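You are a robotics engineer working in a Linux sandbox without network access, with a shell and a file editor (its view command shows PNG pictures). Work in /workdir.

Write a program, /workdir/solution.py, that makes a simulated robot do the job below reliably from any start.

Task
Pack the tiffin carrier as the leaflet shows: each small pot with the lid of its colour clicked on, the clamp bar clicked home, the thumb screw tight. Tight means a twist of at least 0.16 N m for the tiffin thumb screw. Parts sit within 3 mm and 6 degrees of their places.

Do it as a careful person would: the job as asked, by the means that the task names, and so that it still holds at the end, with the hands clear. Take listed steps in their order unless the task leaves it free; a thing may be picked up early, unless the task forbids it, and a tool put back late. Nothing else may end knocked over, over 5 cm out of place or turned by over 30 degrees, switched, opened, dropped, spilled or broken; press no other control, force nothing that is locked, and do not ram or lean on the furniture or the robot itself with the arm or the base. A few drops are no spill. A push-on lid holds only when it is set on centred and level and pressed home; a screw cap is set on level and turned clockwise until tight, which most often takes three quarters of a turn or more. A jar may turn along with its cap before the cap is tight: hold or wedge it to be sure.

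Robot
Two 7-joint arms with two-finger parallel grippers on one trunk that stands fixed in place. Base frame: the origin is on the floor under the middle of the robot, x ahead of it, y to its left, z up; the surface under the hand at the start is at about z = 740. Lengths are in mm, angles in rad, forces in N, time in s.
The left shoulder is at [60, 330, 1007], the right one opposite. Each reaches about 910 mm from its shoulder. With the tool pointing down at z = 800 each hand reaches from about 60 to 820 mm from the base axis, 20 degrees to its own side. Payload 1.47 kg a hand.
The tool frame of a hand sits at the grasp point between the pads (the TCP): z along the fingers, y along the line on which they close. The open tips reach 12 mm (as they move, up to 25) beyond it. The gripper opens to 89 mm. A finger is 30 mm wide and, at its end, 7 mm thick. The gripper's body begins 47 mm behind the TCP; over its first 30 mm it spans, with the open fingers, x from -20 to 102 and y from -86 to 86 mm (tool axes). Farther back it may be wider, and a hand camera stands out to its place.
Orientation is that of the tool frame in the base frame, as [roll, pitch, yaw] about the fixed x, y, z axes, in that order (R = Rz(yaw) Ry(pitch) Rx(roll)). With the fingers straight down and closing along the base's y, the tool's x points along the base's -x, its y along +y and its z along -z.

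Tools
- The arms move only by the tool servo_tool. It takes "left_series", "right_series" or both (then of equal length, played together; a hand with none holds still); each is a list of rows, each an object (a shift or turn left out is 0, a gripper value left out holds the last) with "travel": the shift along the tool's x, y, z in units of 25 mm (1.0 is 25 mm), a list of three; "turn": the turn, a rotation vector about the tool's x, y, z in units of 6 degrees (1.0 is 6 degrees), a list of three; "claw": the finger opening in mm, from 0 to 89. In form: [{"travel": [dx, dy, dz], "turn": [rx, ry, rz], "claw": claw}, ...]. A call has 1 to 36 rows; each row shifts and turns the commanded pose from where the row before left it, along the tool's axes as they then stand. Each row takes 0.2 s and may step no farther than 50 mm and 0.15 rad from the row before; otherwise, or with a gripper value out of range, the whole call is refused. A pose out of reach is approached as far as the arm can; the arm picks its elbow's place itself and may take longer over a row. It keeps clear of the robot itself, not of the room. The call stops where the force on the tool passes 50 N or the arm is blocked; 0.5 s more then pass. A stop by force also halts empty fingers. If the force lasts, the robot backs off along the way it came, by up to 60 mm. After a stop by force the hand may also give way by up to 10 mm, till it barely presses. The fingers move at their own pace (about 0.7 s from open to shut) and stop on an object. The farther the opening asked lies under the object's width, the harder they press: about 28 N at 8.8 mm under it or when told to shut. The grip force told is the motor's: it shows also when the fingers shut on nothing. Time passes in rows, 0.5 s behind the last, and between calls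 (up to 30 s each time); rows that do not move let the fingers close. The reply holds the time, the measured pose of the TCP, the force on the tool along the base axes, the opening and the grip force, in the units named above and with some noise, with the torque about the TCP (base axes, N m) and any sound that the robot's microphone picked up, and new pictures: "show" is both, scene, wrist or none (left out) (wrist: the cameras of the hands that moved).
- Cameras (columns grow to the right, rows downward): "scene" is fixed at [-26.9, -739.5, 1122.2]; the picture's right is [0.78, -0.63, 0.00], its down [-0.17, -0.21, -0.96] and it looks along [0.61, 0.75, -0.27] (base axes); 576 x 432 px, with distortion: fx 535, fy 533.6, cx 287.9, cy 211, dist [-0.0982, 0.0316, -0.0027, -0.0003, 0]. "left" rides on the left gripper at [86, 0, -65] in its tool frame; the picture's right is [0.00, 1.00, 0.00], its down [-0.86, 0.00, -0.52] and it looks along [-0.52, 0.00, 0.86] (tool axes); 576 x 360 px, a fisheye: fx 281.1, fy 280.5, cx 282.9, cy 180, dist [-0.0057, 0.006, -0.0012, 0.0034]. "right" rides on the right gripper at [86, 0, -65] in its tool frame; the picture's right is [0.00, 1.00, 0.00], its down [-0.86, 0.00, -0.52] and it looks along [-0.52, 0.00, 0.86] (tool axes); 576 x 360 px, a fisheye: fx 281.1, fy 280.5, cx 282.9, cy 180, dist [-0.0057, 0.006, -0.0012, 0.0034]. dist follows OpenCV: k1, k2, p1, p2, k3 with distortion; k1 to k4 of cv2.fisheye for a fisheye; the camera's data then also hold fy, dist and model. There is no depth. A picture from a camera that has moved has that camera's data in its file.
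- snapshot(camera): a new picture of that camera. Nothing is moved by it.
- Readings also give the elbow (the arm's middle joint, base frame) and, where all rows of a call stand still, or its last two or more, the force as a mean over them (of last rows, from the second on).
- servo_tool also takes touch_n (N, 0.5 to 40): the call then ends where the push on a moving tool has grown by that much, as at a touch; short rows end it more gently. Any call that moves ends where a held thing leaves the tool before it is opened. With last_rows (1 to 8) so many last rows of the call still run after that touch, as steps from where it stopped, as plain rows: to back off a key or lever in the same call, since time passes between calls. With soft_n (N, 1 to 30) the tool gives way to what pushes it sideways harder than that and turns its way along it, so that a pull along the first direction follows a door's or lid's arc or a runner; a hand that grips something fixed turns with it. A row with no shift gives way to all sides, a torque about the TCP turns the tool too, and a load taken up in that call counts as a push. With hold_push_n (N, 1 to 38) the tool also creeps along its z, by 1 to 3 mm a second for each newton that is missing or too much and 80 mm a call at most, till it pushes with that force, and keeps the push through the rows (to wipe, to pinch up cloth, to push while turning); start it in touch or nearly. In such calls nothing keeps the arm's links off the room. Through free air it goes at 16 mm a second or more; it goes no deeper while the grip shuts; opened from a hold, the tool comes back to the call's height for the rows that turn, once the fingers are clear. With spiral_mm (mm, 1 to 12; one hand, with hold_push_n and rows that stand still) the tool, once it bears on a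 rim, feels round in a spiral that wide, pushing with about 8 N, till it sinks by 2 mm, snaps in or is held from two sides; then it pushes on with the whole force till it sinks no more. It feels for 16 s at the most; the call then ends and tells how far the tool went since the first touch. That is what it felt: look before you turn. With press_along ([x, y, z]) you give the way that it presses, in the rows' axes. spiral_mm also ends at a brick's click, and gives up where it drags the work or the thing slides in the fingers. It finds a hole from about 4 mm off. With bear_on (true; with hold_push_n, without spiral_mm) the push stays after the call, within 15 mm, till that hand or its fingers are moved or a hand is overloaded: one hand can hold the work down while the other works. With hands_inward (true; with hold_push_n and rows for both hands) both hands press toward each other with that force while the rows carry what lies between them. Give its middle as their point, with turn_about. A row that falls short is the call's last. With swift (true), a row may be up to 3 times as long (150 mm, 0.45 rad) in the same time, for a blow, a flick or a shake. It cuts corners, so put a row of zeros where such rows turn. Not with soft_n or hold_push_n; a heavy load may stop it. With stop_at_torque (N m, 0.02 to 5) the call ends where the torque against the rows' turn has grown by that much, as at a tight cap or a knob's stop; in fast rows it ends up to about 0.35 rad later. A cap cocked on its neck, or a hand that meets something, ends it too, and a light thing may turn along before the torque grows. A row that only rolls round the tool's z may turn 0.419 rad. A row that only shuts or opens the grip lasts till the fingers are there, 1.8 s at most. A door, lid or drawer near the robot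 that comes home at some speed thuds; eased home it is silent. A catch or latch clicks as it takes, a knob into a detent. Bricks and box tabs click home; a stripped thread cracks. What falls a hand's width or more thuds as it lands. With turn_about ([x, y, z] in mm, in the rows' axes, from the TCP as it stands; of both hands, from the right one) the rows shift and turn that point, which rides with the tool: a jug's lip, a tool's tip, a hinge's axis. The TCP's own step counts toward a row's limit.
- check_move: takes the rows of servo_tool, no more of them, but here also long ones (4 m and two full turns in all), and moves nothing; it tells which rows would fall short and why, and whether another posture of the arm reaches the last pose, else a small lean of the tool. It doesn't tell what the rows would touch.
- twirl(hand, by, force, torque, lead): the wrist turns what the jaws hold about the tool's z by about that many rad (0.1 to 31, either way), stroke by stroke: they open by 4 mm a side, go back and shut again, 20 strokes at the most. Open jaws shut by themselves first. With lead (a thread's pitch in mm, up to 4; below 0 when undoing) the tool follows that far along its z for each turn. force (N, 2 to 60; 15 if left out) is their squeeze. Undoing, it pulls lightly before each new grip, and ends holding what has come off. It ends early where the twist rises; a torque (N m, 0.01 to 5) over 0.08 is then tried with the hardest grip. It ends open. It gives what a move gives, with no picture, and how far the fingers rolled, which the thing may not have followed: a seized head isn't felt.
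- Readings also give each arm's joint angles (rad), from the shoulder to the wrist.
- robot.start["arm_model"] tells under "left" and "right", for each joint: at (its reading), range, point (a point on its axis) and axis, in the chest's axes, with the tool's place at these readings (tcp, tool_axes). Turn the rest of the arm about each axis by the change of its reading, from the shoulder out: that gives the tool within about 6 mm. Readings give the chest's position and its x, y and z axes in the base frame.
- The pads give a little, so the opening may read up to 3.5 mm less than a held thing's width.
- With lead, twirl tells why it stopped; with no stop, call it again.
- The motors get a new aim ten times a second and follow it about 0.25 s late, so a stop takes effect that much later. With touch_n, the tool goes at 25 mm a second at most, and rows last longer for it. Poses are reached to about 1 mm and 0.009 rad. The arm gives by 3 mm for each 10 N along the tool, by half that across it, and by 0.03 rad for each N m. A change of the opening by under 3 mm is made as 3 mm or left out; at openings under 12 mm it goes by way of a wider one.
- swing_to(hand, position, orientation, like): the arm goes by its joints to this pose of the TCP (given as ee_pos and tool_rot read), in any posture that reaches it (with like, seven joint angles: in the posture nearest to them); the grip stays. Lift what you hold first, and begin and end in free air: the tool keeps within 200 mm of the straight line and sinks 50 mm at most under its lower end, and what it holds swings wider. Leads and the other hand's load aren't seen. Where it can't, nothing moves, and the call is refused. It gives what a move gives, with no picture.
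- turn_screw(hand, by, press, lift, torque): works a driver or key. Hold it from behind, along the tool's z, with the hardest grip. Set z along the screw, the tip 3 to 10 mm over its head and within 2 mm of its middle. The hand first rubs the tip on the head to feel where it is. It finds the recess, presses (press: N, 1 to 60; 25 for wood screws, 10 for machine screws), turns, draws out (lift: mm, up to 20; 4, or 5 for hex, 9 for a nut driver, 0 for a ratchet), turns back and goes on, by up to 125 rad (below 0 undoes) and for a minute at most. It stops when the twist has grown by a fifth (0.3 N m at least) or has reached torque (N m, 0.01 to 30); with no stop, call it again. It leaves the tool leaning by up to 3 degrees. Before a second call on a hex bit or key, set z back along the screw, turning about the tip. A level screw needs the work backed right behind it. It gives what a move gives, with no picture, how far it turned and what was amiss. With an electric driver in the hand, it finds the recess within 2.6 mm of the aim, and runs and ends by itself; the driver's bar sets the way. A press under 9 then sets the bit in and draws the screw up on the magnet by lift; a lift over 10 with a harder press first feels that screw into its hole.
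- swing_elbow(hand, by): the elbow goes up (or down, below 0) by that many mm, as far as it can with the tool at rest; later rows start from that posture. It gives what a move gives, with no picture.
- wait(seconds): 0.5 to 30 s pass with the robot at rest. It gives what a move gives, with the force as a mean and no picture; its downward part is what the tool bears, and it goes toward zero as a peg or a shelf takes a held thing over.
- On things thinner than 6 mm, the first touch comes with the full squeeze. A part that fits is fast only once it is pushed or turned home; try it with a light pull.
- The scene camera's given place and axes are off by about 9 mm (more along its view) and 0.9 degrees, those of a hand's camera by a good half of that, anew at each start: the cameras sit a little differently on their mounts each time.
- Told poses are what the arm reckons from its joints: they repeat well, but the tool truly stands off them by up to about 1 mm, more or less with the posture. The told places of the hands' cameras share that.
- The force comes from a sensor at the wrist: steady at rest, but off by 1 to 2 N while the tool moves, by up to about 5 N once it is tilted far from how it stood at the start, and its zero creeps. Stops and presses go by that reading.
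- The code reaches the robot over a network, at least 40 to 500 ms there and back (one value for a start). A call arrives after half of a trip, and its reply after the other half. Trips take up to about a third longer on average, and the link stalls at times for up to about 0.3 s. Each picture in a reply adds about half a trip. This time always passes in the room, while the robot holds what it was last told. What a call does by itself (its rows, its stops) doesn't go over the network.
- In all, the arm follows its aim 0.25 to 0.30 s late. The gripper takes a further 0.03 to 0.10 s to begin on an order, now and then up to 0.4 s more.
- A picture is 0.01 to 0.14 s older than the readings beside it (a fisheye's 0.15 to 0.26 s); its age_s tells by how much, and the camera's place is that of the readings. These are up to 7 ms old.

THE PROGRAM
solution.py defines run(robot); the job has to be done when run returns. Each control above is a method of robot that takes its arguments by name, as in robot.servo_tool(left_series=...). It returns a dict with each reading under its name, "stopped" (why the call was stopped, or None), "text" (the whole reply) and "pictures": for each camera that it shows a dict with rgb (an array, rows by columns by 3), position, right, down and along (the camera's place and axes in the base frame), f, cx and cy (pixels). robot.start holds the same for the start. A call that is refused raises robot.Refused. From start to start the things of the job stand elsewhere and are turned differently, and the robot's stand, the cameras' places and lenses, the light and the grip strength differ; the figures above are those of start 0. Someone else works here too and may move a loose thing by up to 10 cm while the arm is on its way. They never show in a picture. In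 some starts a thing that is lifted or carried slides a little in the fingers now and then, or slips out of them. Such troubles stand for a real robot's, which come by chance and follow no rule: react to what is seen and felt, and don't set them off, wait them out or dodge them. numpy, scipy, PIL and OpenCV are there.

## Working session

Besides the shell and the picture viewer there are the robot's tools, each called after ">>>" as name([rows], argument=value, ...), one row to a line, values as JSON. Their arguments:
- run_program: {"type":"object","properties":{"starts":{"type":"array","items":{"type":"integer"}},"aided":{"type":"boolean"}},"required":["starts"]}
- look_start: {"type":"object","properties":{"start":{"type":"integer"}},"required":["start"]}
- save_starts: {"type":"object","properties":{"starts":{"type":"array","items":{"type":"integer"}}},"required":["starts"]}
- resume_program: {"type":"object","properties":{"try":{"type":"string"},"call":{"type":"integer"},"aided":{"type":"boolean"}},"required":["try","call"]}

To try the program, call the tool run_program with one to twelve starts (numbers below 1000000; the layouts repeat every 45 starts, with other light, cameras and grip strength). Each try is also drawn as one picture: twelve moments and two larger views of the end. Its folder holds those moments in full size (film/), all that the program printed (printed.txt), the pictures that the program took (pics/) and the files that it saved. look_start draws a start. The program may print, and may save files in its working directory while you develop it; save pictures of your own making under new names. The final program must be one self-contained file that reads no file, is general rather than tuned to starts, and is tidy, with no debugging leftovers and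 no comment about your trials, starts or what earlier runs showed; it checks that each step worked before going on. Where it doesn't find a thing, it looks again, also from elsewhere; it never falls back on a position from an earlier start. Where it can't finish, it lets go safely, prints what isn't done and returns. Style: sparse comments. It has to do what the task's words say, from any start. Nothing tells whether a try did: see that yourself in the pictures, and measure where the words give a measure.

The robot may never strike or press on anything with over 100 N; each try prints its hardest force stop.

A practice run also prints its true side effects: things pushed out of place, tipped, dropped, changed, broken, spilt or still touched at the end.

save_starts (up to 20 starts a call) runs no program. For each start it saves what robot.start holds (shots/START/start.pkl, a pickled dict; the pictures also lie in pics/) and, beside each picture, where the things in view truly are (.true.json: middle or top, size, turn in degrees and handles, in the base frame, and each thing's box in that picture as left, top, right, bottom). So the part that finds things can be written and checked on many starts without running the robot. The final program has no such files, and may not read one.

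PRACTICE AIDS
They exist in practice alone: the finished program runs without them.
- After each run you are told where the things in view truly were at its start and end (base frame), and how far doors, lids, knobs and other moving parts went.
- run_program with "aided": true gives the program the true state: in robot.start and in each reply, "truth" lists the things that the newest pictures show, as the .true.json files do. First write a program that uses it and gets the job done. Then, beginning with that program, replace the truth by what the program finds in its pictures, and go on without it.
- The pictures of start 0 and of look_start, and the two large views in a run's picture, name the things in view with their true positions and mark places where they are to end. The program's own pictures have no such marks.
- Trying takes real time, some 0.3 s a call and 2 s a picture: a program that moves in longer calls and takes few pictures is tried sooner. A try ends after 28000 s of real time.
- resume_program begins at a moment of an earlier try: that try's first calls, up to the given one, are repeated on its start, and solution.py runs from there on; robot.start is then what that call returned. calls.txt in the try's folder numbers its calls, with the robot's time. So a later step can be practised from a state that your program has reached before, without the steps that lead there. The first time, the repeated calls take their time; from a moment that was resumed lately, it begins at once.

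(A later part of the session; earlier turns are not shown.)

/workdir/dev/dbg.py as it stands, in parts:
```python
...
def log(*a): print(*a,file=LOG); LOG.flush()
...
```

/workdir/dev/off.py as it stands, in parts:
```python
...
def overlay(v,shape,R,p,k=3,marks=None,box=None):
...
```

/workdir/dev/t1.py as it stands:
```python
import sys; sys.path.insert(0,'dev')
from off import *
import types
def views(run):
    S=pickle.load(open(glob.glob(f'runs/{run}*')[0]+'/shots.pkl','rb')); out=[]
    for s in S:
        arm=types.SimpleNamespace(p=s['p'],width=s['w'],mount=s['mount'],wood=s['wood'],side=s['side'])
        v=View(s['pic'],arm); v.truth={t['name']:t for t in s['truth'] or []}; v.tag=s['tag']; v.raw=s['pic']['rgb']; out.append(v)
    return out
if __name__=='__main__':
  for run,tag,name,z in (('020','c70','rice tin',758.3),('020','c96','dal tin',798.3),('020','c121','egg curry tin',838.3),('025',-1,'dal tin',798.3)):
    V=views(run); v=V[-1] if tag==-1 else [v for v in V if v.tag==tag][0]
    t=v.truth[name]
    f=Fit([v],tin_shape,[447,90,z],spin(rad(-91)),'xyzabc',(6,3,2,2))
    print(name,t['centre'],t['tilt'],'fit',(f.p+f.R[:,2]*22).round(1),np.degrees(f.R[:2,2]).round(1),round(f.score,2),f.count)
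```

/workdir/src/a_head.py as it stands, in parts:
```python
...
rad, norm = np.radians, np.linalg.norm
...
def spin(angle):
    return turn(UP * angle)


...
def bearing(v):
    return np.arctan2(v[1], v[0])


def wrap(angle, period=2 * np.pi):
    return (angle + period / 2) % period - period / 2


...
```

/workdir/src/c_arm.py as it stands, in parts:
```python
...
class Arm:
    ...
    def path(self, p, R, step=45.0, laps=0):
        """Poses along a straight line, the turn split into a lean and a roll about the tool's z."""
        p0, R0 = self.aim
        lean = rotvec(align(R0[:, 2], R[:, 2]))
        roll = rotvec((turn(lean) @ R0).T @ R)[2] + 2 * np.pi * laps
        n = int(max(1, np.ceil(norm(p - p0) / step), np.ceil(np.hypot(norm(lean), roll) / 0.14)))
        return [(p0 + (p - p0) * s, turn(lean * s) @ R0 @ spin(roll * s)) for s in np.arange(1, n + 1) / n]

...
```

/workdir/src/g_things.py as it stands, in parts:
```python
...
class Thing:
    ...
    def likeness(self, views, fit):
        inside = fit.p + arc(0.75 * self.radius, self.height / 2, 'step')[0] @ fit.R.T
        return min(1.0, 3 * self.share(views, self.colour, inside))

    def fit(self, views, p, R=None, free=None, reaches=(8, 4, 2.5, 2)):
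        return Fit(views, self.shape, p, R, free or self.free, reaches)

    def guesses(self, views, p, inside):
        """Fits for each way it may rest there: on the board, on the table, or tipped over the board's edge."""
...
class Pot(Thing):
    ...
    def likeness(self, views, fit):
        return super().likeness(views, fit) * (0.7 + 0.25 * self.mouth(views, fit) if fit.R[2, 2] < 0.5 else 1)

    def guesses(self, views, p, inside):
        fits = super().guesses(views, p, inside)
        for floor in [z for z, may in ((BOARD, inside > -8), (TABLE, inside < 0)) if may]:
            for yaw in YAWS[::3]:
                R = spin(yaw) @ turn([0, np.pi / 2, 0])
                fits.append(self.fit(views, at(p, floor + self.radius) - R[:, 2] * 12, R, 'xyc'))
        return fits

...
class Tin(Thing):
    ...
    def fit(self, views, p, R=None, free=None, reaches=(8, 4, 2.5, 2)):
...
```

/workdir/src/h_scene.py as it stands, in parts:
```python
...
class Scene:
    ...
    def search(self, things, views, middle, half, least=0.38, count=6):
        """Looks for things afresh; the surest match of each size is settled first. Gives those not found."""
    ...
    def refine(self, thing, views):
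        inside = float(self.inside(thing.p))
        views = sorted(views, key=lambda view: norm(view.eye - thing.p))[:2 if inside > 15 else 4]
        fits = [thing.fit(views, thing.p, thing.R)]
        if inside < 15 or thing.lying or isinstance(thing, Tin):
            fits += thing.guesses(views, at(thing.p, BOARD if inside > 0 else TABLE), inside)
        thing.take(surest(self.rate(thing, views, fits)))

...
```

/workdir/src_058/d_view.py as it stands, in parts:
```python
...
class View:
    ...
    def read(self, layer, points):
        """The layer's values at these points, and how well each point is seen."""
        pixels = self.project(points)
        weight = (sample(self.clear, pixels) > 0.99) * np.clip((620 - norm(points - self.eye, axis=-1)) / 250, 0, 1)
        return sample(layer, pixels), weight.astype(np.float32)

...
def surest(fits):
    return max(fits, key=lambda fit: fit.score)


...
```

>>> run_program(starts=[73,118,141,145,193,194,154,157], aided=true)

```text
start 73: the program ran to its end; ended at 1134 s after 502 calls; force stops 0; side effects: none; picture: runs/060_start73/film.png
truly, at the start (base frame, mm): rice tin middle [535.0, 215.0, 774.0], turned -90.0 degrees; dal tin middle [554.0, 402.0, 774.0], turned -55.0 degrees; egg curry tin middle [334.0, 394.0, 774.0], turned -78.0 degrees; divided tin middle [370.0, 215.0, 774.0], turned -90.0 degrees; chutney pot middle [253.0, -245.0, 757.0], turned 81.0 degrees; laddoo middle [385.0, -120.0, 768.0], turned 50.0 degrees; pickle pot middle [454.0, -387.0, 764.0], turned -94.0 degrees; laddoo middle [349.0, -33.0, 768.0], turned -54.0 degrees; tiffin lid middle [627.0, -292.0, 763.0], turned -97.0 degrees; chutney pot lid middle [292.0, 49.0, 758.0], turned 111.0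 degrees; pickle pot lid middle [303.0, -131.0, 758.0], turned -12.0 degrees; tiffin clamp bar middle [535.0, -305.0, 770.0], turned -90.0 degrees; tiffin thumb screw middle [463.0, -208.0, 767.0], turned 13.0 degrees; tiffin frame middle [500.0, 40.0, 856.0], turned -90.0 degrees; tiffin parts board middle [450.0, 40.0, 757.0], turned -90.0 degrees
truly, at the end (base frame, mm): rice tin middle [500.0, 39.0, 780.0], turned 88.0 degrees; dal tin middle [500.0, 39.0, 820.0], turned -90.0 degrees; egg curry tin middle [500.0, 40.0, 860.0], turned 89.0 degrees; divided tin middle [499.0, 40.0, 900.0], turned -90.0 degrees; chutney pot middle [533.0, 39.0, 895.0], turned 150.0 degrees; laddoo middle [500.0, 7.0, 899.0], turned 109.0 degrees; pickle pot middle [467.0, 41.0, 895.0], turned -82.0 degrees; laddoo middle [499.0, 74.0, 899.0], turned 45.0 degrees; tiffin lid middle [499.0, 40.0, 931.0], turned -178.0 degrees; chutney pot lid middle [533.0, 39.0, 904.0], turned 61.0 degrees; pickle pot lid middle [467.0, 41.0, 904.0], turned -20.0 degrees; tiffin clamp bar middle [500.0, 39.0, 957.0], turned -91.0 degrees; tiffin thumb screw middle [500.0, 39.0, 964.0], turned -145.0 degrees
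  !! set_aside
  !! set_aside
  !! set_aside
steps done 17 calls 502 shots 108 1711s

start 118: the program ran to its end; ended at 1509 s after 627 calls; force stops 0; side effects: none; picture: runs/060_start118/film.png
truly, at the start (base frame, mm): rice tin middle [535.0, 215.0, 774.0], turned -90.0 degrees; dal tin middle [554.0, 402.0, 774.0], turned -55.0 degrees; egg curry tin middle [334.0, 394.0, 774.0], turned -77.0 degrees; divided tin middle [370.0, 215.0, 774.0], turned -90.0 degrees; chutney pot middle [253.0, -245.0, 757.0], turned 81.0 degrees; laddoo middle [385.0, -120.0, 768.0], turned 50.0 degrees; pickle pot middle [454.0, -387.0, 764.0], turned -94.0 degrees; laddoo middle [349.0, -33.0, 768.0], turned -54.0 degrees; tiffin lid middle [627.0, -292.0, 763.0], turned -97.0 degrees; chutney pot lid middle [292.0, 49.0, 758.0], turned 111.0 degrees; pickle pot lid middle [303.0, -131.0, 758.0], turned -12.0 degrees; tiffin clamp bar middle [535.0, -305.0, 770.0], turned -90.0 degrees; tiffin thumb screw middle [463.0, -208.0, 767.0], turned 13.0 degrees; tiffin frame middle [500.0, 40.0, 856.0], turned -90.0 degrees; tiffin parts board middle [450.0, 40.0, 757.0], turned -90.0 degrees
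truly, at the end (base frame, mm): rice tin middle [497.0, 41.0, 780.0], turned 94.0 degrees; dal tin middle [497.0, 41.0, 820.0], turned -86.0 degrees; egg curry tin middle [497.0, 41.0, 860.0], turned 94.0 degrees; divided tin middle [497.0, 41.0, 900.0], turned -86.0 degrees; laddoo middle [495.0, 76.0, 899.0], turned -7.0 degrees; pickle pot middle [462.0, 38.0, 895.0], turned -92.0 degrees; laddoo middle [499.0, 10.0, 899.0], turned 49.0 degrees; tiffin lid middle [497.0, 42.0, 931.0], turned -178.0 degrees; chutney pot lid middle [529.0, 43.0, 904.0], turned 68.0 degrees; pickle pot lid middle [462.0, 38.0, 904.0], turned -19.0 degrees; tiffin clamp bar middle [498.0, 41.0, 957.0], turned -87.0 degrees; tiffin thumb screw middle [498.0, 41.0, 964.0], turned -145.0 degrees
  !! set_aside
  !! set_aside
  !! set_aside
  !! set_aside
steps done 17 calls 627 shots 125 2132s

start 141: the program ran to its end; ended at 1237 s after 478 calls; force stops 0; side effects: none; picture: runs/060_start141/film.png
truly, at the start (base frame, mm): rice tin middle [621.0, 162.0, 774.0], turned -174.0 degrees; dal tin middle [602.0, 371.0, 774.0], turned -40.0 degrees; egg curry tin middle [357.0, 369.0, 774.0], turned -100.0 degrees; divided tin middle [370.0, 165.0, 774.0], turned -90.0 degrees; chutney pot middle [326.0, 14.0, 764.0], turned -76.0 degrees; laddoo middle [432.0, -152.0, 768.0], turned 119.0 degrees; pickle pot middle [341.0, -102.0, 764.0], turned -118.0 degrees; laddoo middle [361.0, -287.0, 768.0], turned -99.0 degrees; tiffin lid middle [565.0, -192.0, 765.0], turned 146.0 degrees; chutney pot lid middle [323.0, -212.0, 758.0], turned -120.0 degrees; pickle pot lid middle [434.0, -244.0, 758.0], turned 13.0 degrees; tiffin clamp bar middle [535.0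, -355.0, 770.0], turned -90.0 degrees; tiffin thumb screw middle [304.0, -417.0, 767.0], turned 53.0 degrees; tiffin frame middle [500.0, -10.0, 856.0], turned -90.0 degrees; tiffin parts board middle [450.0, -10.0, 757.0], turned -90.0 degrees
truly, at the end (base frame, mm): rice tin middle [500.0, -10.0, 780.0], turned -90.0 degrees; dal tin middle [501.0, -10.0, 820.0], turned -91.0 degrees; egg curry tin middle [500.0, -10.0, 860.0], turned 90.0 degrees; divided tin middle [500.0, -10.0, 900.0], turned -90.0 degrees; chutney pot middle [533.0, -9.0, 895.0], turned -126.0 degrees; pickle pot middle [466.0, -9.0, 895.0], turned -125.0 degrees; laddoo middle [500.0, 24.0, 899.0], turned -10.0 degrees; tiffin lid middle [500.0, -9.0, 931.0], turned 135.0 degrees; chutney pot lid middle [533.0, -9.0, 904.0], turned -140.0 degrees; pickle pot lid middle [466.0, -9.0, 904.0], turned 2.0 degrees; tiffin clamp bar middle [500.0, -9.0, 957.0], turned 90.0 degrees; tiffin thumb screw middle [500.0, -9.0, 964.0], turned -81.0 degrees
  !! set_aside
steps done 17 calls 478 shots 103 1735s

start 145: the program ran to its end; ended at 1090 s after 475 calls; force stops 0; side effects: none; picture: runs/060_start145/film.png
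truly, at the start (base frame, mm): rice tin middle [535.0, 215.0, 774.0], turned -90.0 degrees; dal tin middle [587.0, 408.0, 774.0], turned -153.0 degrees; egg curry tin middle [378.0, 476.0, 774.0], turned 66.0 degrees; divided tin middle [367.0, 254.0, 774.0], turned -69.0 degrees; chutney pot middle [402.0, 85.0, 764.0], turned -126.0 degrees; laddoo middle [436.0, -263.0, 768.0], turned -7.0 degrees; pickle pot middle [296.0, -3.0, 764.0], turned 133.0 degrees; laddoo middle [488.0, -328.0, 768.0], turned -178.0 degrees; tiffin lid middle [508.0, -110.0, 765.0], turned -177.0 degrees; chutney pot lid middle [288.0, -105.0, 758.0], turned 26.0 degrees; pickle pot lid middle [314.0, -183.0, 758.0], turned -171.0 degrees; tiffin clamp bar middle [535.0, -305.0, 770.0], turned -90.0 degrees; tiffin thumb screw middle [321.0, -285.0, 767.0], turned 123.0 degrees; tiffin frame middle [500.0, 40.0, 856.0], turned -90.0 degrees; tiffin parts board middle [450.0, 40.0, 757.0], turned -90.0 degrees
truly, at the end (base frame, mm): rice tin middle [500.0, 39.0, 780.0], turned 92.0 degrees; dal tin middle [500.0, 39.0, 820.0], turned -89.0 degrees; egg curry tin middle [500.0, 39.0, 860.0], turned -89.0 degrees; divided tin middle [499.0, 39.0, 900.0], turned -89.0 degrees; chutney pot middle [533.0, 39.0, 895.0], turned -86.0 degrees; laddoo middle [500.0, 72.0, 899.0], turned 76.0 degrees; pickle pot middle [465.0, 38.0, 895.0], turned 125.0 degrees; laddoo middle [498.0, 6.0, 899.0], turned -76.0 degrees; tiffin lid middle [499.0, 40.0, 931.0], turned 154.0 degrees; chutney pot lid middle [533.0, 39.0, 904.0], turned -15.0 degrees; pickle pot lid middle [465.0, 38.0, 904.0], turned -169.0 degrees; tiffin clamp bar middle [500.0, 40.0, 957.0], turned -89.0 degrees; tiffin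 thumb screw middle [500.0, 40.0, 964.0], turned -75.0 degrees
  !! set_aside
steps done 17 calls 475 shots 102 1640s

start 193: the program ran to its end; ended at 1062 s after 446 calls; force stops 0; side effects: none; picture: runs/060_start193/film.png
truly, at the start (base frame, mm): rice tin middle [506.0, 270.0, 774.0], turned 169.0 degrees; dal tin middle [549.0, 442.0, 774.0], turned -171.0 degrees; egg curry tin middle [327.0, 483.0, 772.0], turned -143.0 degrees; divided tin middle [310.0, 169.0, 774.0], turned 93.0 degrees; chutney pot middle [290.0, -233.0, 764.0], turned -109.0 degrees; laddoo middle [311.0, -388.0, 768.0], turned 1.0 degrees; pickle pot middle [257.0, -122.0, 764.0], turned 87.0 degrees; laddoo middle [350.0, -252.0, 768.0], turned -114.0 degrees; tiffin lid middle [513.0, -146.0, 765.0], turned -86.0 degrees; chutney pot lid middle [265.0, 46.0, 758.0], turned 98.0 degrees; pickle pot lid middle [409.0, -367.0, 758.0], turned 11.0 degrees; tiffin clamp bar middle [485.0, -305.0, 770.0], turned -90.0 degrees; tiffin thumb screw middle [254.0, -363.0, 767.0], turned 92.0 degrees; tiffin frame middle [450.0, 40.0, 856.0], turned -90.0 degrees; tiffin parts board middle [400.0, 40.0, 757.0], turned -90.0 degrees
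truly, at the end (base frame, mm): rice tin middle [448.0, 36.0, 780.0], turned 89.0 degrees; dal tin middle [448.0, 36.0, 820.0], turned -91.0 degrees; egg curry tin middle [448.0, 36.0, 860.0], turned 89.0 degrees; divided tin middle [448.0, 37.0, 900.0], turned 89.0 degrees; chutney pot middle [482.0, 36.0, 895.0], turned -130.0 degrees; laddoo middle [446.0, 4.0, 899.0], turned 72.0 degrees; pickle pot middle [415.0, 37.0, 895.0], turned 76.0 degrees; laddoo middle [448.0, 71.0, 899.0], turned -36.0 degrees; tiffin lid middle [448.0, 37.0, 931.0], turned -107.0 degrees; chutney pot lid middle [482.0, 36.0, 904.0], turned 37.0 degrees; pickle pot lid middle [415.0, 37.0, 904.0], turned 11.0 degrees; tiffin clamp bar middle [449.0, 38.0, 957.0], turned -91.0 degrees; tiffin thumb screw middle [449.0, 38.0, 964.0], turned -75.0 degrees
steps done 17 calls 446 shots 96 1676s

start 194: the program ran to its end; ended at 986 s after 448 calls; force stops 0; side effects: none; picture: runs/060_start194/film.png
truly, at the start (base frame, mm): rice tin middle [485.0, 165.0, 774.0], turned -90.0 degrees; dal tin middle [492.0, 397.0, 774.0], turned 139.0 degrees; egg curry tin middle [301.0, 429.0, 773.0], turned 10.0 degrees; divided tin middle [274.0, 146.0, 774.0], turned 91.0 degrees; chutney pot middle [369.0, -361.0, 764.0], turned -144.0 degrees; laddoo middle [302.0, -202.0, 768.0], turned -29.0 degrees; pickle pot middle [308.0, 20.0, 764.0], turned -36.0 degrees; laddoo middle [240.0, -307.0, 768.0], turned 110.0 degrees; tiffin lid middle [479.0, -207.0, 765.0], turned 94.0 degrees; chutney pot lid middle [246.0, -77.0, 758.0], turned -13.0 degrees; pickle pot lid middle [404.0, -426.0, 758.0], turned 174.0 degrees; tiffin clamp bar middle [485.0, -355.0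, 770.0], turned -90.0 degrees; tiffin thumb screw middle [215.0, -187.0, 751.0], turned 157.0 degrees; tiffin frame middle [450.0, -10.0, 856.0], turned -90.0 degrees; tiffin parts board middle [400.0, -10.0, 757.0], turned -90.0 degrees; tiffin leaflet middle [787.0, 13.0, 873.0], turned -91.0 degrees
truly, at the end (base frame, mm): rice tin middle [449.0, -10.0, 780.0], turned -90.0 degrees; dal tin middle [449.0, -11.0, 820.0], turned 90.0 degrees; egg curry tin middle [449.0, -10.0, 860.0], turned -90.0 degrees; divided tin middle [449.0, -10.0, 900.0], turned 90.0 degrees; chutney pot middle [482.0, -9.0, 895.0], turned 176.0 degrees; laddoo middle [450.0, 23.0, 899.0], turned 42.0 degrees; laddoo middle [449.0, -43.0, 899.0], turned -161.0 degrees; tiffin lid middle [449.0, -11.0, 931.0], turned 83.0 degrees; chutney pot lid middle [482.0, -9.0, 904.0], turned -63.0 degrees; pickle pot lid middle [415.0, -10.0, 904.0], turned -176.0 degrees; tiffin clamp bar middle [450.0, -10.0, 957.0], turned 90.0 degrees; tiffin thumb screw middle [450.0, -10.0, 964.0], turned -82.0 degrees
steps done 17 calls 448 shots 95 1525s

start 154: the program ran to its end; ended at 1150 s after 469 calls; force stops 0; side effects: none; picture: runs/060_start154/film.png
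truly, at the start (base frame, mm): rice tin middle [485.0, 265.0, 774.0], turned -90.0 degrees; dal tin middle [514.0, 503.0, 774.0], turned -126.0 degrees; egg curry tin middle [319.0, 505.0, 774.0], turned 124.0 degrees; divided tin middle [316.0, 317.0, 774.0], turned -175.0 degrees; chutney pot middle [343.0, 106.0, 764.0], turned 37.0 degrees; laddoo middle [428.0, -335.0, 768.0], turned -47.0 degrees; pickle pot middle [298.0, 32.0, 764.0], turned -108.0 degrees; laddoo middle [261.0, -428.0, 757.0], turned -179.0 degrees; tiffin lid middle [511.0, -87.0, 765.0], turned -69.0 degrees; chutney pot lid middle [241.0, 29.0, 758.0], turned 96.0 degrees; pickle pot lid middle [346.0, -139.0, 758.0], turned 78.0 degrees; tiffin clamp bar middle [485.0, -255.0, 770.0], turned -90.0 degrees; tiffin thumb screw middle [366.0, -62.0, 767.0], turned -78.0 degrees; tiffin frame middle [450.0, 90.0, 856.0], turned -90.0 degrees; tiffin parts board middle [400.0, 90.0, 757.0], turned -90.0 degrees; tiffin leaflet middle [720.0, 91.0, 873.0], turned -91.0 degrees
truly, at the end (base frame, mm): rice tin middle [447.0, 88.0, 780.0], turned 88.0 degrees; dal tin middle [447.0, 88.0, 820.0], turned -92.0 degrees; egg curry tin middle [447.0, 88.0, 860.0], turned 88.0 degrees; divided tin middle [448.0, 88.0, 900.0], turned -92.0 degrees; laddoo middle [447.0, 55.0, 899.0], turned 43.0 degrees; pickle pot middle [414.0, 88.0, 895.0], turned -90.0 degrees; laddoo middle [450.0, 122.0, 900.0], turned -73.0 degrees; tiffin lid middle [448.0, 88.0, 931.0], turned -90.0 degrees; chutney pot lid middle [480.0, 87.0, 904.0], turned 35.0 degrees; pickle pot lid middle [414.0, 88.0, 904.0], turned 55.0 degrees; tiffin clamp bar middle [447.0, 89.0, 957.0], turned -92.0 degrees; tiffin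 thumb screw middle [447.0, 89.0, 964.0], turned -53.0 degrees
  !! TROUBLE 106 stopped in row 6 (left hand): the held thing left the tool; the commanded pose is now the measured o
Trouble: stopped in row 6 (left hand): the held thing left the tool; the commanded pose is now the measured one
  !! set_aside
steps done 17 calls 469 shots 105 1669s

start 157: the program ran to its end; ended at 1045 s after 501 calls; force stops 0; side effects: none; picture: runs/060_start157/film.png
truly, at the start (base frame, mm): rice tin middle [573.0, 381.0, 774.0], turned -179.0 degrees; dal tin middle [610.0, 586.0, 774.0], turned 75.0 degrees; egg curry tin middle [447.0, 525.0, 774.0], turned -5.0 degrees; divided tin middle [420.0, 365.0, 774.0], turned -90.0 degrees; chutney pot middle [460.0, -54.0, 764.0], turned 166.0 degrees; laddoo middle [364.0, -14.0, 768.0], turned -2.0 degrees; pickle pot middle [371.0, 140.0, 764.0], turned -178.0 degrees; laddoo middle [345.0, -138.0, 768.0], turned -162.0 degrees; tiffin lid middle [585.0, 10.0, 765.0], turned -90.0 degrees; chutney pot lid middle [393.0, 216.0, 758.0], turned 136.0 degrees; pickle pot lid middle [354.0, -226.0, 758.0], turned 76.0 degrees; tiffin clamp bar middle [585.0, -155.0, 770.0], turned -90.0 degrees; tiffin thumb screw middle [409.0, 54.0, 767.0], turned -170.0 degrees; tiffin frame middle [550.0, 190.0, 856.0], turned -90.0 degrees; tiffin parts board middle [500.0, 190.0, 757.0], turned -90.0 degrees; tiffin leaflet middle [787.0, 150.0, 873.0], turned -92.0 degrees
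truly, at the end (base frame, mm): rice tin middle [549.0, 190.0, 780.0], turned -92.0 degrees; dal tin middle [549.0, 189.0, 820.0], turned 88.0 degrees; egg curry tin middle [549.0, 190.0, 860.0], turned -92.0 degrees; divided tin middle [549.0, 190.0, 900.0], turned -93.0 degrees; tiffin lid middle [549.0, 190.0, 932.0], turned -60.0 degrees; tiffin clamp bar middle [550.0, 191.0, 957.0], turned 88.0 degrees; tiffin thumb screw middle [550.0, 191.0, 964.0], turned 105.0 degrees; tiffin frame middle [550.0, 191.0, 856.0], turned -92.0 degrees; tiffin parts board middle [500.0, 190.0, 757.0], turned -90.0 degrees
  !! set_aside
  !! hunt thumb screw
steps done 17 calls 501 shots 109 1580s
```

```bash
cd /workdir; python3 dev/sum.py 060_start118 2>&1 | cut -c1-200 | head -60; grep -n "STEP\|capoff\|compartment \|!!\|carrier False" runs/060_start118/log.txt | cut -c1-170 | sed -n 1,110p
```

```text
060_start118 grip 6 snap 7:24 8:26 14:16 | 4:blocked@135 4:blocked@141 4:blocked@147 4:blocked@153 4:blocked@159 4:blocked@167 4:blocked@175 4:blocked@183 4:blocked@191 4:blocked@199 4:blocked@204 6:a
1:STEP 0 the frame found
99:STEP 1 the rice tin in the frame
148:STEP 2 the dal tin in the frame
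197:STEP 3 the egg curry tin in the frame
247:STEP 4 the divided tin in the frame
447:STEP 5 the pickle pot in its compartment
491:    compartment True [0.6 1.3 0. ] [465.7  40.  883.3] err [ 0.7 -0.   0.3] dyaw 0.0 tilt 0/0
494:STEP 6 the chutney pot in its compartment
518:  !! set_aside
549:  !! set_aside
620:    compartment True [1.2 0.4 0. ] [532.2  41.1 883.3] err [ 0.2 -0.9  0.3] dyaw 0.0 tilt 0/0
623:STEP 7 the pickle pot lid clicked on
668:    capoff pickle pot lid [-1.1  2.1]
687:STEP 8 the chutney pot lid clicked on
729:    capoff chutney pot lid [1.2 0.9]
749:STEP 9 the closed pots centred
755:    capoff pickle pot lid [-1.1  2. ]
768:    capoff pickle pot lid [-0.3 -0.3]
774:    capoff chutney pot lid [1.4 0.6]
787:    capoff chutney pot lid [ 0.4 -0.5]
790:STEP 10 the first laddoo in its place
832:    compartment True [-0.4  1.6  0. ] [498.7   8.4 883.3] err [ 0.7 -0.6  0.3] dyaw 0.0 tilt 0/0
835:STEP 11 the second laddoo in its place
877:    compartment False [-0.7  1.9  0. ] [495.   75.9 883.3] err [ 0.  -0.1  0.3] dyaw 0.0 tilt 0/0
886:  !! set_aside
938:    compartment True [-0.2  1.5  0. ] [495.4  76.5 883.3] err [0.4 0.5 0.3] dyaw 0.0 tilt 0/0
941:STEP 12 the pots still in their places
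947:    capoff pickle pot lid [-0.9 -0.1]
953:    capoff chutney pot lid [1.9 0.1]
966:    capoff chutney pot lid [-0.9  0. ]
969:STEP 13 the lid on
993:  !! set_aside
1054:STEP 14 the clamp bar clicked home
1111:STEP 15 the thumb screw in the bar
1164:STEP 16 the thumb screw tight
```

```bash
cd /workdir; sed -n 247,447p runs/060_start118/log.txt | grep -v "      fit" | grep -E "hold|carrier|lower|take|nested|stopped" | cut -c1-175 | head -70; sed -n 969,1000p runs/060_start118/log.txt | grep -v "      fit" | cut -c1-150
```

```text
    take divided tin [370.6 216.3 752. ] err [0.6 1.3 0.5] dyaw -0.5 tilt 0/0 sc 0.77 n 192
    take divided tin [370.7 216.  752. ] err [0.7 1.  0.5] dyaw -0.6 tilt 0/0 sc 0.69 n 355
    take divided tin [368.4 215.5 752. ] err [-1.6  0.5  0.5] dyaw 1.1 tilt 0/0 sc 0.19 n 304
    hold divided tin [ -0.1 -56.2  44.6] ax [1.1 0.7] [499.1  41.7 989.7] err [ 0.9 -0.7  1.2] dyaw 2.2 tilt 1/0
    carrier True egg curry tin [498.8  41.6 838.3] err [0.8 0.6 0.8] dyaw 0.1 tilt 0/0
  c135 l servo n22 {'touch_n': 4.5} p [444.1  43.5 969.6] yaw 90 lean 1 F [ 1.3 -0.5 -1.3] T0.08 w 5.5 27.4 q7 -0.9 E111,296,1298 stopped in row 11 (left hand): the force on t
    lower False want [499.4  41.4 878.3] got [499.8  42.6 924.4]
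    hold divided tin [ -0.1 -56.2  44.6] ax [1.2 0.8] [498.9  41.5 989.3] err [-0.1 -0.5  0.8] dyaw 1.9 tilt 0/1
    carrier True egg curry tin [498.8  41.6 838.3] err [0.8 0.6 0.8] dyaw 1.1 tilt 0/0
  c141 l servo n22 {'touch_n': 4.5} p [443.7  43.6 968.2] yaw 89 lean 1 F [ 1.4  0.  -1.7] T0.07 w 5.5 26.9 q7 -0.9 E110,297,1297 stopped in row 12 (left hand): the force on t
    lower False want [499.4  41.4 878.3] got [499.5  42.3 923.1]
    hold divided tin [ -0.1 -56.2  45. ] ax [1.4 0.7] [499.   41.1 989.5] err [ 0.1 -0.9  1. ] dyaw -0.8 tilt 0/1
    carrier True egg curry tin [498.8  41.6 838.3] err [0.8 0.6 0.8] dyaw 1.1 tilt 0/0
  c147 l servo n22 {'touch_n': 4.5} p [443.6  41.2 967.7] yaw 92 lean 2 F [ 1.4  0.  -1.6] T-0.07 w 5.5 27.2 q7 -0.9 E112,296,1298 stopped in row 13 (left hand): the force on 
    lower False want [499.3  42.7 878.3] got [499.4  42.5 922.3]
    hold divided tin [ -0.1 -56.2  46. ] ax [1.1 0.4] [498.8  41.4 988.7] err [ 0.8 -0.5  0.2] dyaw -1.1 tilt 0/1
    carrier True egg curry tin [498.8  41.6 838.3] err [0.8 0.6 0.8] dyaw 0.1 tilt 0/0
  c153 l servo n22 {'touch_n': 4.5} p [443.4  38.6 967.2] yaw 93 lean 1 F [ 0.6  0.3 -1.6] T-0.01 w 5.5 27.5 q7 -0.9 E114,296,1298 stopped in row 13 (left hand): the force on 
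    lower False want [499.4  40.1 878.3] got [499.2  40.4 920.7]
    hold divided tin [ -0.1 -56.2  44.5] ax [1.8 0.8] [499.3  41.3 990.8] err [ 0.2 -1.   1.3] dyaw -1.3 tilt 1/1
    carrier True egg curry tin [498.8  41.6 838.3] err [1.8 0.6 0.8] dyaw 0.1 tilt 0/0
  c159 l servo n22 {'touch_n': 4.5} p [441.8  38.8 968. ] yaw 92 lean 2 F [ 0.8  0.2 -1.4] T-0.03 w 5.5 27.2 q7 -0.9 E109,297,1298 stopped in row 13 (left hand): the force on 
    lower False want [498.1  41.4 878.3] got [497.6  39.6 923. ]
    hold divided tin [ -0.1 -56.2  44.7] ax [2.  0.7] [499.3  41.4 988.4] err [ 0.4 -0.7  0.9] dyaw -0.9 tilt 0/1
    carrier True egg curry tin [498.8  41.6 838.3] err [ 1.8 -0.4  0.8] dyaw 0.1 tilt 0/0
  c166 l servo n23 {'touch_n': 3} p [444.3  39.2 927.2] yaw 92 lean 2 F [-0.2  0.3 -0.3] T0.00 w 5.5 26.7 q7 -0.9 E124,293,1295 stopped in row 12 (left hand): the force on the
  c167 l servo n16 {'touch_n': 5} p [444.6  39.  927.1] yaw 92 lean 2 F [ 0.1  0.1 -0.2] T-0.01 w 5.5 27.8 q7 -0.9 E124,294,1295 stopped in row 6 (left hand): the force on the
    lower False want [500.7  41.4 878.3] got [500.4  39.8 882. ]
    hold divided tin [ -0.1 -56.2  44.6] ax [1.8 0.8] [499.7  41.2 988.9] err [ 0.7 -0.8  0.4] dyaw -1.6 tilt 0/1
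    carrier True egg curry tin [498.8  41.6 838.3] err [0.8 0.6 0.8] dyaw 0.1 tilt 0/0
  c174 l servo n24 {'touch_n': 3} p [441.9  40.7 927.6] yaw 93 lean 2 F [ 0.4  0.1 -0.8] T-0.01 w 5.5 27.0 q7 -0.9 E122,294,1296 stopped in row 10 (left hand): the force on th
  c175 l servo n16 {'touch_n': 5} p [442.   40.8 927.6] yaw 93 lean 2 F [ 0.4  0.  -0.3] T-0.01 w 5.5 26.7 q7 -0.9 E122,294,1296 stopped in row 6 (left hand): the force on the
    lower False want [498.   42.7 878.3] got [497.7  42.3 882.4]
    hold divided tin [ -0.1 -56.2  44.6] ax [1.9 0.7] [499.3  41.3 988.8] err [ 0.4 -0.6  1.3] dyaw -1.3 tilt 0/2
    carrier True egg curry tin [498.8  41.6 838.3] err [ 1.8 -0.4  0.8] dyaw -0.9 tilt 0/0
  c182 l servo n24 {'touch_n': 3} p [444.5  38.  926.6] yaw 93 lean 2 F [ 0.2  0.5 -0.4] T-0.01 w 5.5 26.5 q7 -0.9 E123,294,1296 stopped in row 13 (left hand): the force on th
  c183 l servo n15 {'touch_n': 5} p [444.7  37.8 926.6] yaw 93 lean 2 F [-0.4  0.6  0.4] T0.00 w 5.5 26.7 q7 -0.9 E124,294,1294 stopped in row 7 (left hand): the force on the 
    lower False want [500.7  40.1 878.3] got [500.6  38.8 881.7]
    hold divided tin [ -0.1 -56.2  44.9] ax [1.6 0.7] [499.3  40.8 989.8] err [ 0.2 -1.   1.2] dyaw -1.2 tilt 1/1
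    carrier True egg curry tin [498.8  41.6 838.3] err [0.8 0.6 0.8] dyaw -0.9 tilt 0/0
  c190 l servo n24 {'touch_n': 3} p [444.1  40.8 927.7] yaw 93 lean 2 F [ 0.6  0.1 -1. ] T-0.01 w 5.5 27.4 q7 -0.9 E123,294,1296 stopped in row 13 (left hand): the force on th
  c191 l servo n16 {'touch_n': 5} p [444.4  40.6 926.8] yaw 93 lean 2 F [0.2 0.1 0.4] T-0.02 w 5.5 27.0 q7 -0.9 E123,294,1296 stopped in row 7 (left hand): the force on the to
    lower False want [500.6  42.7 878.3] got [500.5  42.  881.8]
    hold divided tin [ -0.1 -56.2  44.9] ax [1.7 0.7] [499.6  40.8 989.6] err [ 0.4 -1.2  1.1] dyaw -1.2 tilt 0/1
    carrier True egg curry tin [498.8  41.6 838.3] err [0.8 0.6 0.8] dyaw -0.9 tilt 0/0
  c198 l servo n24 {'touch_n': 3} p [441.9  38.3 927.5] yaw 93 lean 2 F [0.2 0.5 0.1] T-0.01 w 5.5 27.3 q7 -0.9 E123,294,1296 stopped in row 12 (left hand): the force on the t
  c199 l servo n16 {'touch_n': 5} p [442.2  38.3 927.2] yaw 93 lean 2 F [ 0.7  0.2 -0.1] T0.00 w 5.5 27.1 q7 -0.9 E123,294,1296 stopped in row 6 (left hand): the force on the 
    lower False want [498.1  40.1 878.3] got [498.   39.4 881.8]
    hold divided tin [ -0.1 -56.2  45.7] ax [1.4 0.5] [499.2  41.4 988.4] err [ 0.4 -0.6 -0.1] dyaw -1.2 tilt 0/1
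    carrier True egg curry tin [498.8  41.6 838.3] err [0.8 0.6 0.8] dyaw -0.9 tilt 0/0
  c204 l servo n13 {'touch_n': 3.5} p [ 442.7   42.  1001.2] yaw 93 lean 1 F [0.4 0.  0. ] T-0.01 w 5.5 27.3 q7 -0.9 E103,297,1300 stopped in row 13 (left hand): the force on 
    lower False want [499.3  44.  878.3] got [498.6  43.9 955.1]
    hold divided tin [ -0.1 -56.2  45.1] ax [1.7 0.7] [499.5  41.2 989.7] err [ 0.4 -0.8  0.2] dyaw -1.7 tilt 0/1
    carrier True egg curry tin [498.8  41.6 838.3] err [0.8 0.6 0.8] dyaw -0.9 tilt 0/0
  c211 l servo n24 {'touch_n': 3} p [442.5  37.8 924.5] yaw 93 lean 2 F [ 0.5  0.9 -1.3] T0.02 w 5.5 27.4 q7 -0.9 E125,293,1294 stopped in row 17 (left hand): the force on the
    lower True want [499.4  38.8 878.3] got [498.2  39.2 878.8]
    take frame [498.3  41.9 752. ] err [0.3 0.9 0. ] dyaw 0.1 tilt 0/0 sc 0.69 n 376
    take divided tin [498.4  40.7 878.3] err [0.4 0.7 0.8] dyaw 0.5 tilt 0/0 sc 0.77 n 368
    nested True (array([498.5,  40.5, 878.2]), array([-0.4,  0.4]), np.float32(0.75)) [498.4  40.7 878.3] err [0.4 0.7 0.8] dyaw 0.5 tilt 0/0
STEP 13 the lid on
  c498 l servo n3  p [ 459.3   42.5 1074.6] yaw -180 lean 0 F [ 0.1  0.5 -0.8] T0.00 w 69.9 0.1 q7 0.7 E118,295,1297  
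  c499 l swing n0 {'position': [310, 390, 1090], 'orientation': [3.141592653589793, 0, 0], 'like': [-0.2, -0.5, 0.0, 2.15, 0.0, 1.5, 0.0]} p [ 310.2  
     grasp lid [ 632.4 -291.3  790. ] yaw -180 lean 19 False 24.0 room 13.8
  c500 r servo n8  p [ 631.5 -292.7 1010.5] yaw 180 lean 0 F [-0.5 -0.1  1.1] T-0.02 w 35.5 0.1 q7 0.1 E207,-331,1265  
  c501 r servo n1 {'show': 'wrist'} p [ 632.  -292.1 1009.5] yaw -180 lean 0 F [-0.4  0.   1.2] T-0.01 w 35.5 0.0 q7 0.1 E207,-332,1264  
  shot 104
    take lid [ 626.1 -292.1  749.5] err [ 0.5 -0.  -0.7] dyaw 0.0 tilt 11/11 sc 1.00 n 235
     grasp lid [ 633.2 -291.9  790. ] yaw -180 lean 19 False 24.0 room 13.0
  c502 r servo n3  p [ 633.7 -291.4  884.7] yaw -180 lean 19 F [-0.6 -0.2  1.2] T-0.01 w 35.5 0.1 q7 0.2 E184,-331,1277  
  c503 r servo n1 {'show': 'wrist'} p [ 633.8 -291.5  884.2] yaw -180 lean 19 F [-0.6 -0.3  1.2] T0.00 w 35.5 0.1 q7 0.2 E185,-331,1277  
  shot 105
    take lid [ 626.2 -292.2  749.5] err [ 0.6 -0.2 -0.7] dyaw 0.0 tilt 11/11 sc 0.93 n 429
     grasp lid [ 633.3 -292.1  790. ] yaw -180 lean 19 False 24.0 room 12.9
  c504 r servo n2  p [ 633.7 -291.8  827.2] yaw -180 lean 19 F [-0.2 -0.2  1.1] T0.00 w 35.5 0.1 q7 0.2 E214,-331,1261  
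  c505 r servo n1 {'show': 'wrist'} p [ 633.5 -291.7  827.4] yaw -180 lean 19 F [-0.5 -0.2  1.2] T0.00 w 35.5 0.1 q7 0.2 E214,-331,1261  
  shot 106
    take lid [ 626.  -292.3  749.5] err [ 0.5 -0.2 -0.7] dyaw 0.0 tilt 11/11 sc 0.90 n 624
     grasp lid [ 633.2 -292.1  790. ] yaw -180 lean 19 False 24.0 room 13.1
  c506 r servo n3 {'touch_n': 8} p [ 633.4 -292.1  813.7] yaw -180 lean 19 F [-0.6 -0.1  1.3] T0.00 w 35.5 0.1 q7 0.2 E221,-330,1256  
  c507 r servo n8 {'touch_n': 5} p [ 633.  -292.2  789.9] yaw -180 lean 19 F [-0.3 -0.2  1.3] T0.00 w 35.5 0.1 q7 0.2 E235,-328,1247  
  c508 r servo n1  p [ 632.8 -292.1  789.9] yaw -180 lean 19 F [0.1 0.  1. ] T0.01 w 23.7 27.4 q7 0.2 E235,-328,1247  
  c509 r servo n4  p [ 632.4 -291.7  814.5] yaw -180 lean 19 F [-0.4 -0.2  0.4] T-0.01 w 23.7 27.6 q7 0.2 E221,-330,1258  
    lifted lid by [-0.4  0.4 24.6] inward [-109.4    2.4]
  !! set_aside
  c510 r servo n8  p [ 632.4 -291.4 1041.1] yaw -180 lean 19 F [ 0.  -0.2  0.7] T0.00 w 23.7 27.9 q7 0.1 E133,-326,1295  
  c511 r servo n11  p [ 346.5 -196.7 1029.8] yaw 120 lean 30 F [-0.1  0.   0.3] T0.02 w 23.7 28.3 q7 1.6 E-87,-297,1263  
  c512 r servo n4  p [ 345.6 -196.1  863.2] yaw 120 lean 30 F [-0.2  0.1  0.2] T0.04 w 23.7 27.5 q7 1.9 E-24,-276,1287  
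  c513 r servo n21 {'touch_n': 4.5} p [ 346.9 -197.2  803.3] yaw 120 lean 30 F [-0.4  0.   0.3] T0.05 w 23.7 27.9 q7 2.2 E47,-271,1298  
  c514 r servo n25 {'touch_n': 3} p [ 346.8 -197.7  795.6] yaw 120 lean 30 F [ 0.  -0.1  1.8] T0.02 w 23.7 28.0 q7 2.3 E61,-275,1300 stopped in row 13
    lower True want [ 346.6 -197.8  752. ] got [ 347.2 -198.5  754.6]
  c515 r servo n1  p [ 346.8 -197.6  795.6] yaw 120 lean 30 F [-0.3  0.   1. ] T0.04 w 35.5 0.0 q7 2.3 E61,-275,1300  
```

```bash
cd /workdir; sed -n 247,272p runs/060_start118/log.txt | cut -c1-150; cat > dev/t30.py <<'E'
from t1 import *
from PIL import Image
V=views('060_start118')
ks=[int(a) for a in sys.argv[1:]]
tin=Tin('divided tin',19)
vs=[V[k] for k in ks]
p=np.array([370.7,216,752]); R=spin(rad(-90.6))
tiles=[]
for sub in ([vs[-1],vs[-2]],[vs[-1]],[vs[-2]]):
    fits=[tin.fit(sub,p,R)]+tin.guesses(sub,p,50)
    for f in fits: print([v.tag for v in sub],f.p,round(np.degrees(bearing(f.R[:,0])),1),'raw %.2f like %.2f n %d'%(f.score,tin.likeness(sub,f),f.count))
    tiles.append(np.clip(overlay(sub[0],tin_shape,fits[0].R,fits[0].p,k=1)*1.5,0,255).astype(np.uint8))
Image.fromarray(np.hstack(tiles[1:])).save('dev/a.png')
E
k=$(sed -n 247,272p runs/060_start118/log.txt | grep "  shot" | head -3 | awk '{print $2}' | tr '\n' ' '); timeout 200 python3 dev/t30.py $k
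```

```text
STEP 4 the divided tin in the frame
     grasp divided tin [314.2 216.  797.6] yaw 90 lean 0 True 5.7 room 27.5
  c120 l servo n12  p [ 314.1  216.3 1009. ] yaw 90 lean 0 F [ 0.5  0.2 -0.2] T-0.01 w 20.4 0.1 q7 -1.3 E-93,340,1261  
  c121 l servo n1 {'show': 'wrist'} p [ 314.5  216.  1009.1] yaw 90 lean 0 F [ 0.5  0.1 -0.2] T-0.01 w 20.4 0.0 q7 -1.3 E-93,341,1261  
  shot 36
    take divided tin [370.6 216.3 752. ] err [0.6 1.3 0.5] dyaw -0.5 tilt 0/0 sc 0.77 n 192
     grasp divided tin [314.4 216.7 797.6] yaw 90 lean 0 True 5.7 room 27.5
  c122 l servo n3  p [314.4 217.1 892.6] yaw 89 lean 0 F [ 0.4  0.2 -0.3] T0.00 w 20.4 0.1 q7 -1.3 E-67,335,1275  
  c123 l servo n1 {'show': 'wrist'} p [314.5 217.  892.9] yaw 89 lean 0 F [ 0.3  0.2 -0.1] T0.00 w 20.4 0.2 q7 -1.3 E-67,335,1275  
  shot 37
    take divided tin [370.7 216.  752. ] err [0.7 1.  0.5] dyaw -0.6 tilt 0/0 sc 0.69 n 355
     grasp divided tin [314.5 216.6 797.6] yaw 89 lean 0 True 5.7 room 27.5
  c124 l servo n2  p [315.  215.8 835.5] yaw 89 lean 0 F [ 0.5  0.3 -0.5] T0.00 w 20.4 0.1 q7 -1.3 E-24,326,1292  
  c125 l servo n1 {'show': 'wrist'} p [314.9 215.9 835.5] yaw 89 lean 0 F [ 0.3  0.4 -0.3] T0.00 w 20.4 0.0 q7 -1.3 E-25,327,1292  
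  shot 38
    take divided tin [368.4 215.5 752. ] err [-1.6  0.5  0.5] dyaw 1.1 tilt 0/0 sc 0.19 n 304
     grasp divided tin [312.3 214.4 797.6] yaw 91 lean 0 True 5.7 room 27.5
  c126 l servo n3 {'touch_n': 8} p [312.5 214.  821.4] yaw 91 lean 0 F [ 0.3 -0.1 -0.5] T0.00 w 20.4 0.0 q7 -1.3 E-11,323,1296  
  c127 l servo n8 {'touch_n': 5} p [312.3 214.5 797.2] yaw 91 lean 0 F [ 0.5  0.1 -0.2] T0.00 w 20.4 0.0 q7 -1.3 E14,319,1301  
  c128 l servo n1  p [312.3 214.6 797.4] yaw 91 lean 0 F [ 0.5  0.4 -0.2] T0.03 w 5.5 27.0 q7 -1.3 E14,319,1301  
  c129 l servo n5  p [328.3 214.  852.6] yaw 91 lean 0 F [ 0.1  0.  -1.4] T-0.01 w 5.5 27.1 q7 -1.3 E-23,323,1292  
    lifted divided tin by [15.9 -0.3 55. ] inward [16.2 -0. ]
  c130 l servo n7  p [ 327.2  213.8 1035.2] yaw 91 lean 0 F [ 0.6  0.2 -1.4] T-0.01 w 5.5 27.0 q7 -1.3 E-82,332,1269  
  c131 l servo n7  p [ 443.1   40.4 1033.9] yaw 91 lean 0 F [ 0.4  0.3 -1.5] T-0.01 w 5.5 27.0 q7 -0.9 E102,298,1300  
  c132 l servo n1 {'show': 'wrist'} p [ 443.    40.9 1034.4] yaw 91 lean 0 F [ 0.3  0.3 -1.3] T-0.01 w 5.5 26.5 q7 -0.9 E102,298,1300  
  shot 39
['c125', 'c123'] [368.44 215.49 752.  ] -88.9 raw 0.48 like 0.39 n 304
['c125', 'c123'] [368.29 215.5  752.  ] 91.2 raw 0.50 like 0.18 n 304
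['c125'] [368.33 215.35 752.  ] -88.8 raw 0.44 like 0.00 n 143
['c125'] [368.3  215.36 752.  ] 91.2 raw 0.44 like 0.00 n 142
['c123'] [370.73 215.66 752.  ] -90.8 raw 0.65 like 1.00 n 163
['c123'] [370.73 215.67 752.  ] 89.2 raw 0.65 like 1.00 n 163
```

View /workdir/dev/a.png

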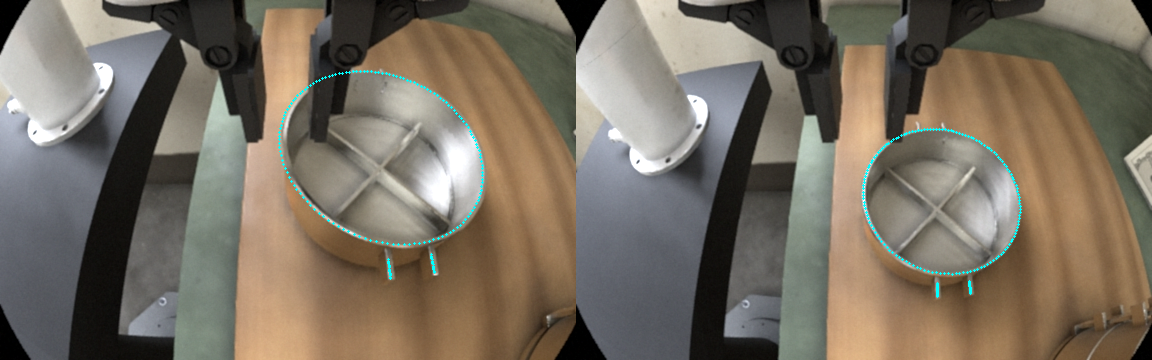

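```bash
cd /workdir; cat > dev/t31.py <<'E'
from t1 import *
import re,os
rows=[]
for run in sorted(glob.glob('runs/05[234]_*')+glob.glob('runs/060_*')):
    if not os.path.exists(run+'/shots.pkl'): continue
    L=open(run+'/log.txt').read().split('\n'); V=None
    for i,l in enumerate(L):
        m=re.match(r'STEP [1-4] the (.* tin)',l)
        if not m: continue
        name=m[1]; ks=[]; takes=[]
        for x in L[i+1:i+40]:
            if 'touch_n' in x: break
            if x.startswith('  shot'): ks.append(int(x.split()[1]))
            if x.startswith('    take '+name): takes.append(x)
        if len(ks)!=3 or len(takes)!=3 or 'tilt 0/0' not in takes[1]: continue
        V=V or views(run.split('/')[1]); vs=[V[k] for k in ks]
        t=vs[1].truth.get(name)
        if not t: continue
        p=np.array([float(a) for a in re.search(r'\[(.*?)\]',takes[1])[1].split()]); dy=float(re.search(r'dyaw (\S+)',takes[1])[1])
        R=spin(rad(t['yaw']+dy)); tin=Tin(name,19,{'dal tin':'yellow','egg curry tin':'red'}.get(name))
        sub=[vs[2],vs[1]]
        fits=[tin.fit(sub,p,R)]+tin.guesses(sub,p,50)+[tin.fit(sub,p,R,reaches=(3,2))]
        for f in fits: f.raw=f.score; f.score*=tin.likeness(sub,f)
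        def e(f): return round(float(norm((f.p-t['centre'])[:2])),1), round(float(wrap(np.degrees(bearing(f.R[:,0]))-t['yaw'],180)),1)
        rows.append((run[5:],name,e(surest(fits[:-1])),e(surest(fits)),round(float(surest(fits[:-1]).score),2),round(float(surest(fits).score),2)))
a=np.array([r[2]+r[3] for r in rows]); print(len(a),np.sqrt((a**2).mean(0)),np.abs(a).max(0))
for r in rows:
    if r[2]!=r[3] and (abs(r[2][0]-r[3][0])>0.3 or abs(r[2][1]-r[3][1])>0.4) or r[3][0]>1.6 or abs(r[3][1])>1.5: print(r)
E
timeout 550 python3 dev/t31.py
```

```text
116 [0.8  0.51 0.74 0.48] [2.8 1.7 1.9 1.7]
('052_start91', 'divided tin', (1.0, 0.1), (0.7, -0.1), 0.56, 0.58)
('052_start94', 'divided tin', (1.1, -1.7), (1.1, -1.7), 0.52, 0.52)
('053_start102', 'divided tin', (1.1, 0.4), (0.9, -0.2), 0.61, 0.62)
('053_start111', 'divided tin', (2.8, 1.7), (0.5, -0.6), 0.0, 0.52)
('054_start148', 'rice tin', (1.7, 0.5), (1.7, 0.5), 0.83, 0.83)
('054_start148', 'dal tin', (1.7, 0.7), (1.7, 0.7), 0.98, 0.98)
('054_start148', 'divided tin', (1.9, 0.9), (1.9, 0.9), 0.72, 0.72)
('060_start118', 'divided tin', (1.6, 1.1), (0.9, -1.0), 0.19, 0.52)
```

```bash
cd /workdir; python3 - <<'E'
import sys; sys.path.insert(0,'dev'); from ed import *
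sub('h_scene.py',"        fits = [thing.fit(views, thing.p, thing.R)]\n","        fits = [thing.fit(views, thing.p, thing.R, reaches=reaches) for reaches in ((8, 4, 2.5, 2), (3, 2))]\n")
E
awk 'length>120' src/*.py; python3 dev/mk.py final; cp -r src src_061; cp solution.py dev/final_061.py; python3 -m pyflakes solution.py 2>&1 | head; wc -l solution.py
```

```text
python3.13: No module named pyflakes
1881 solution.py
```

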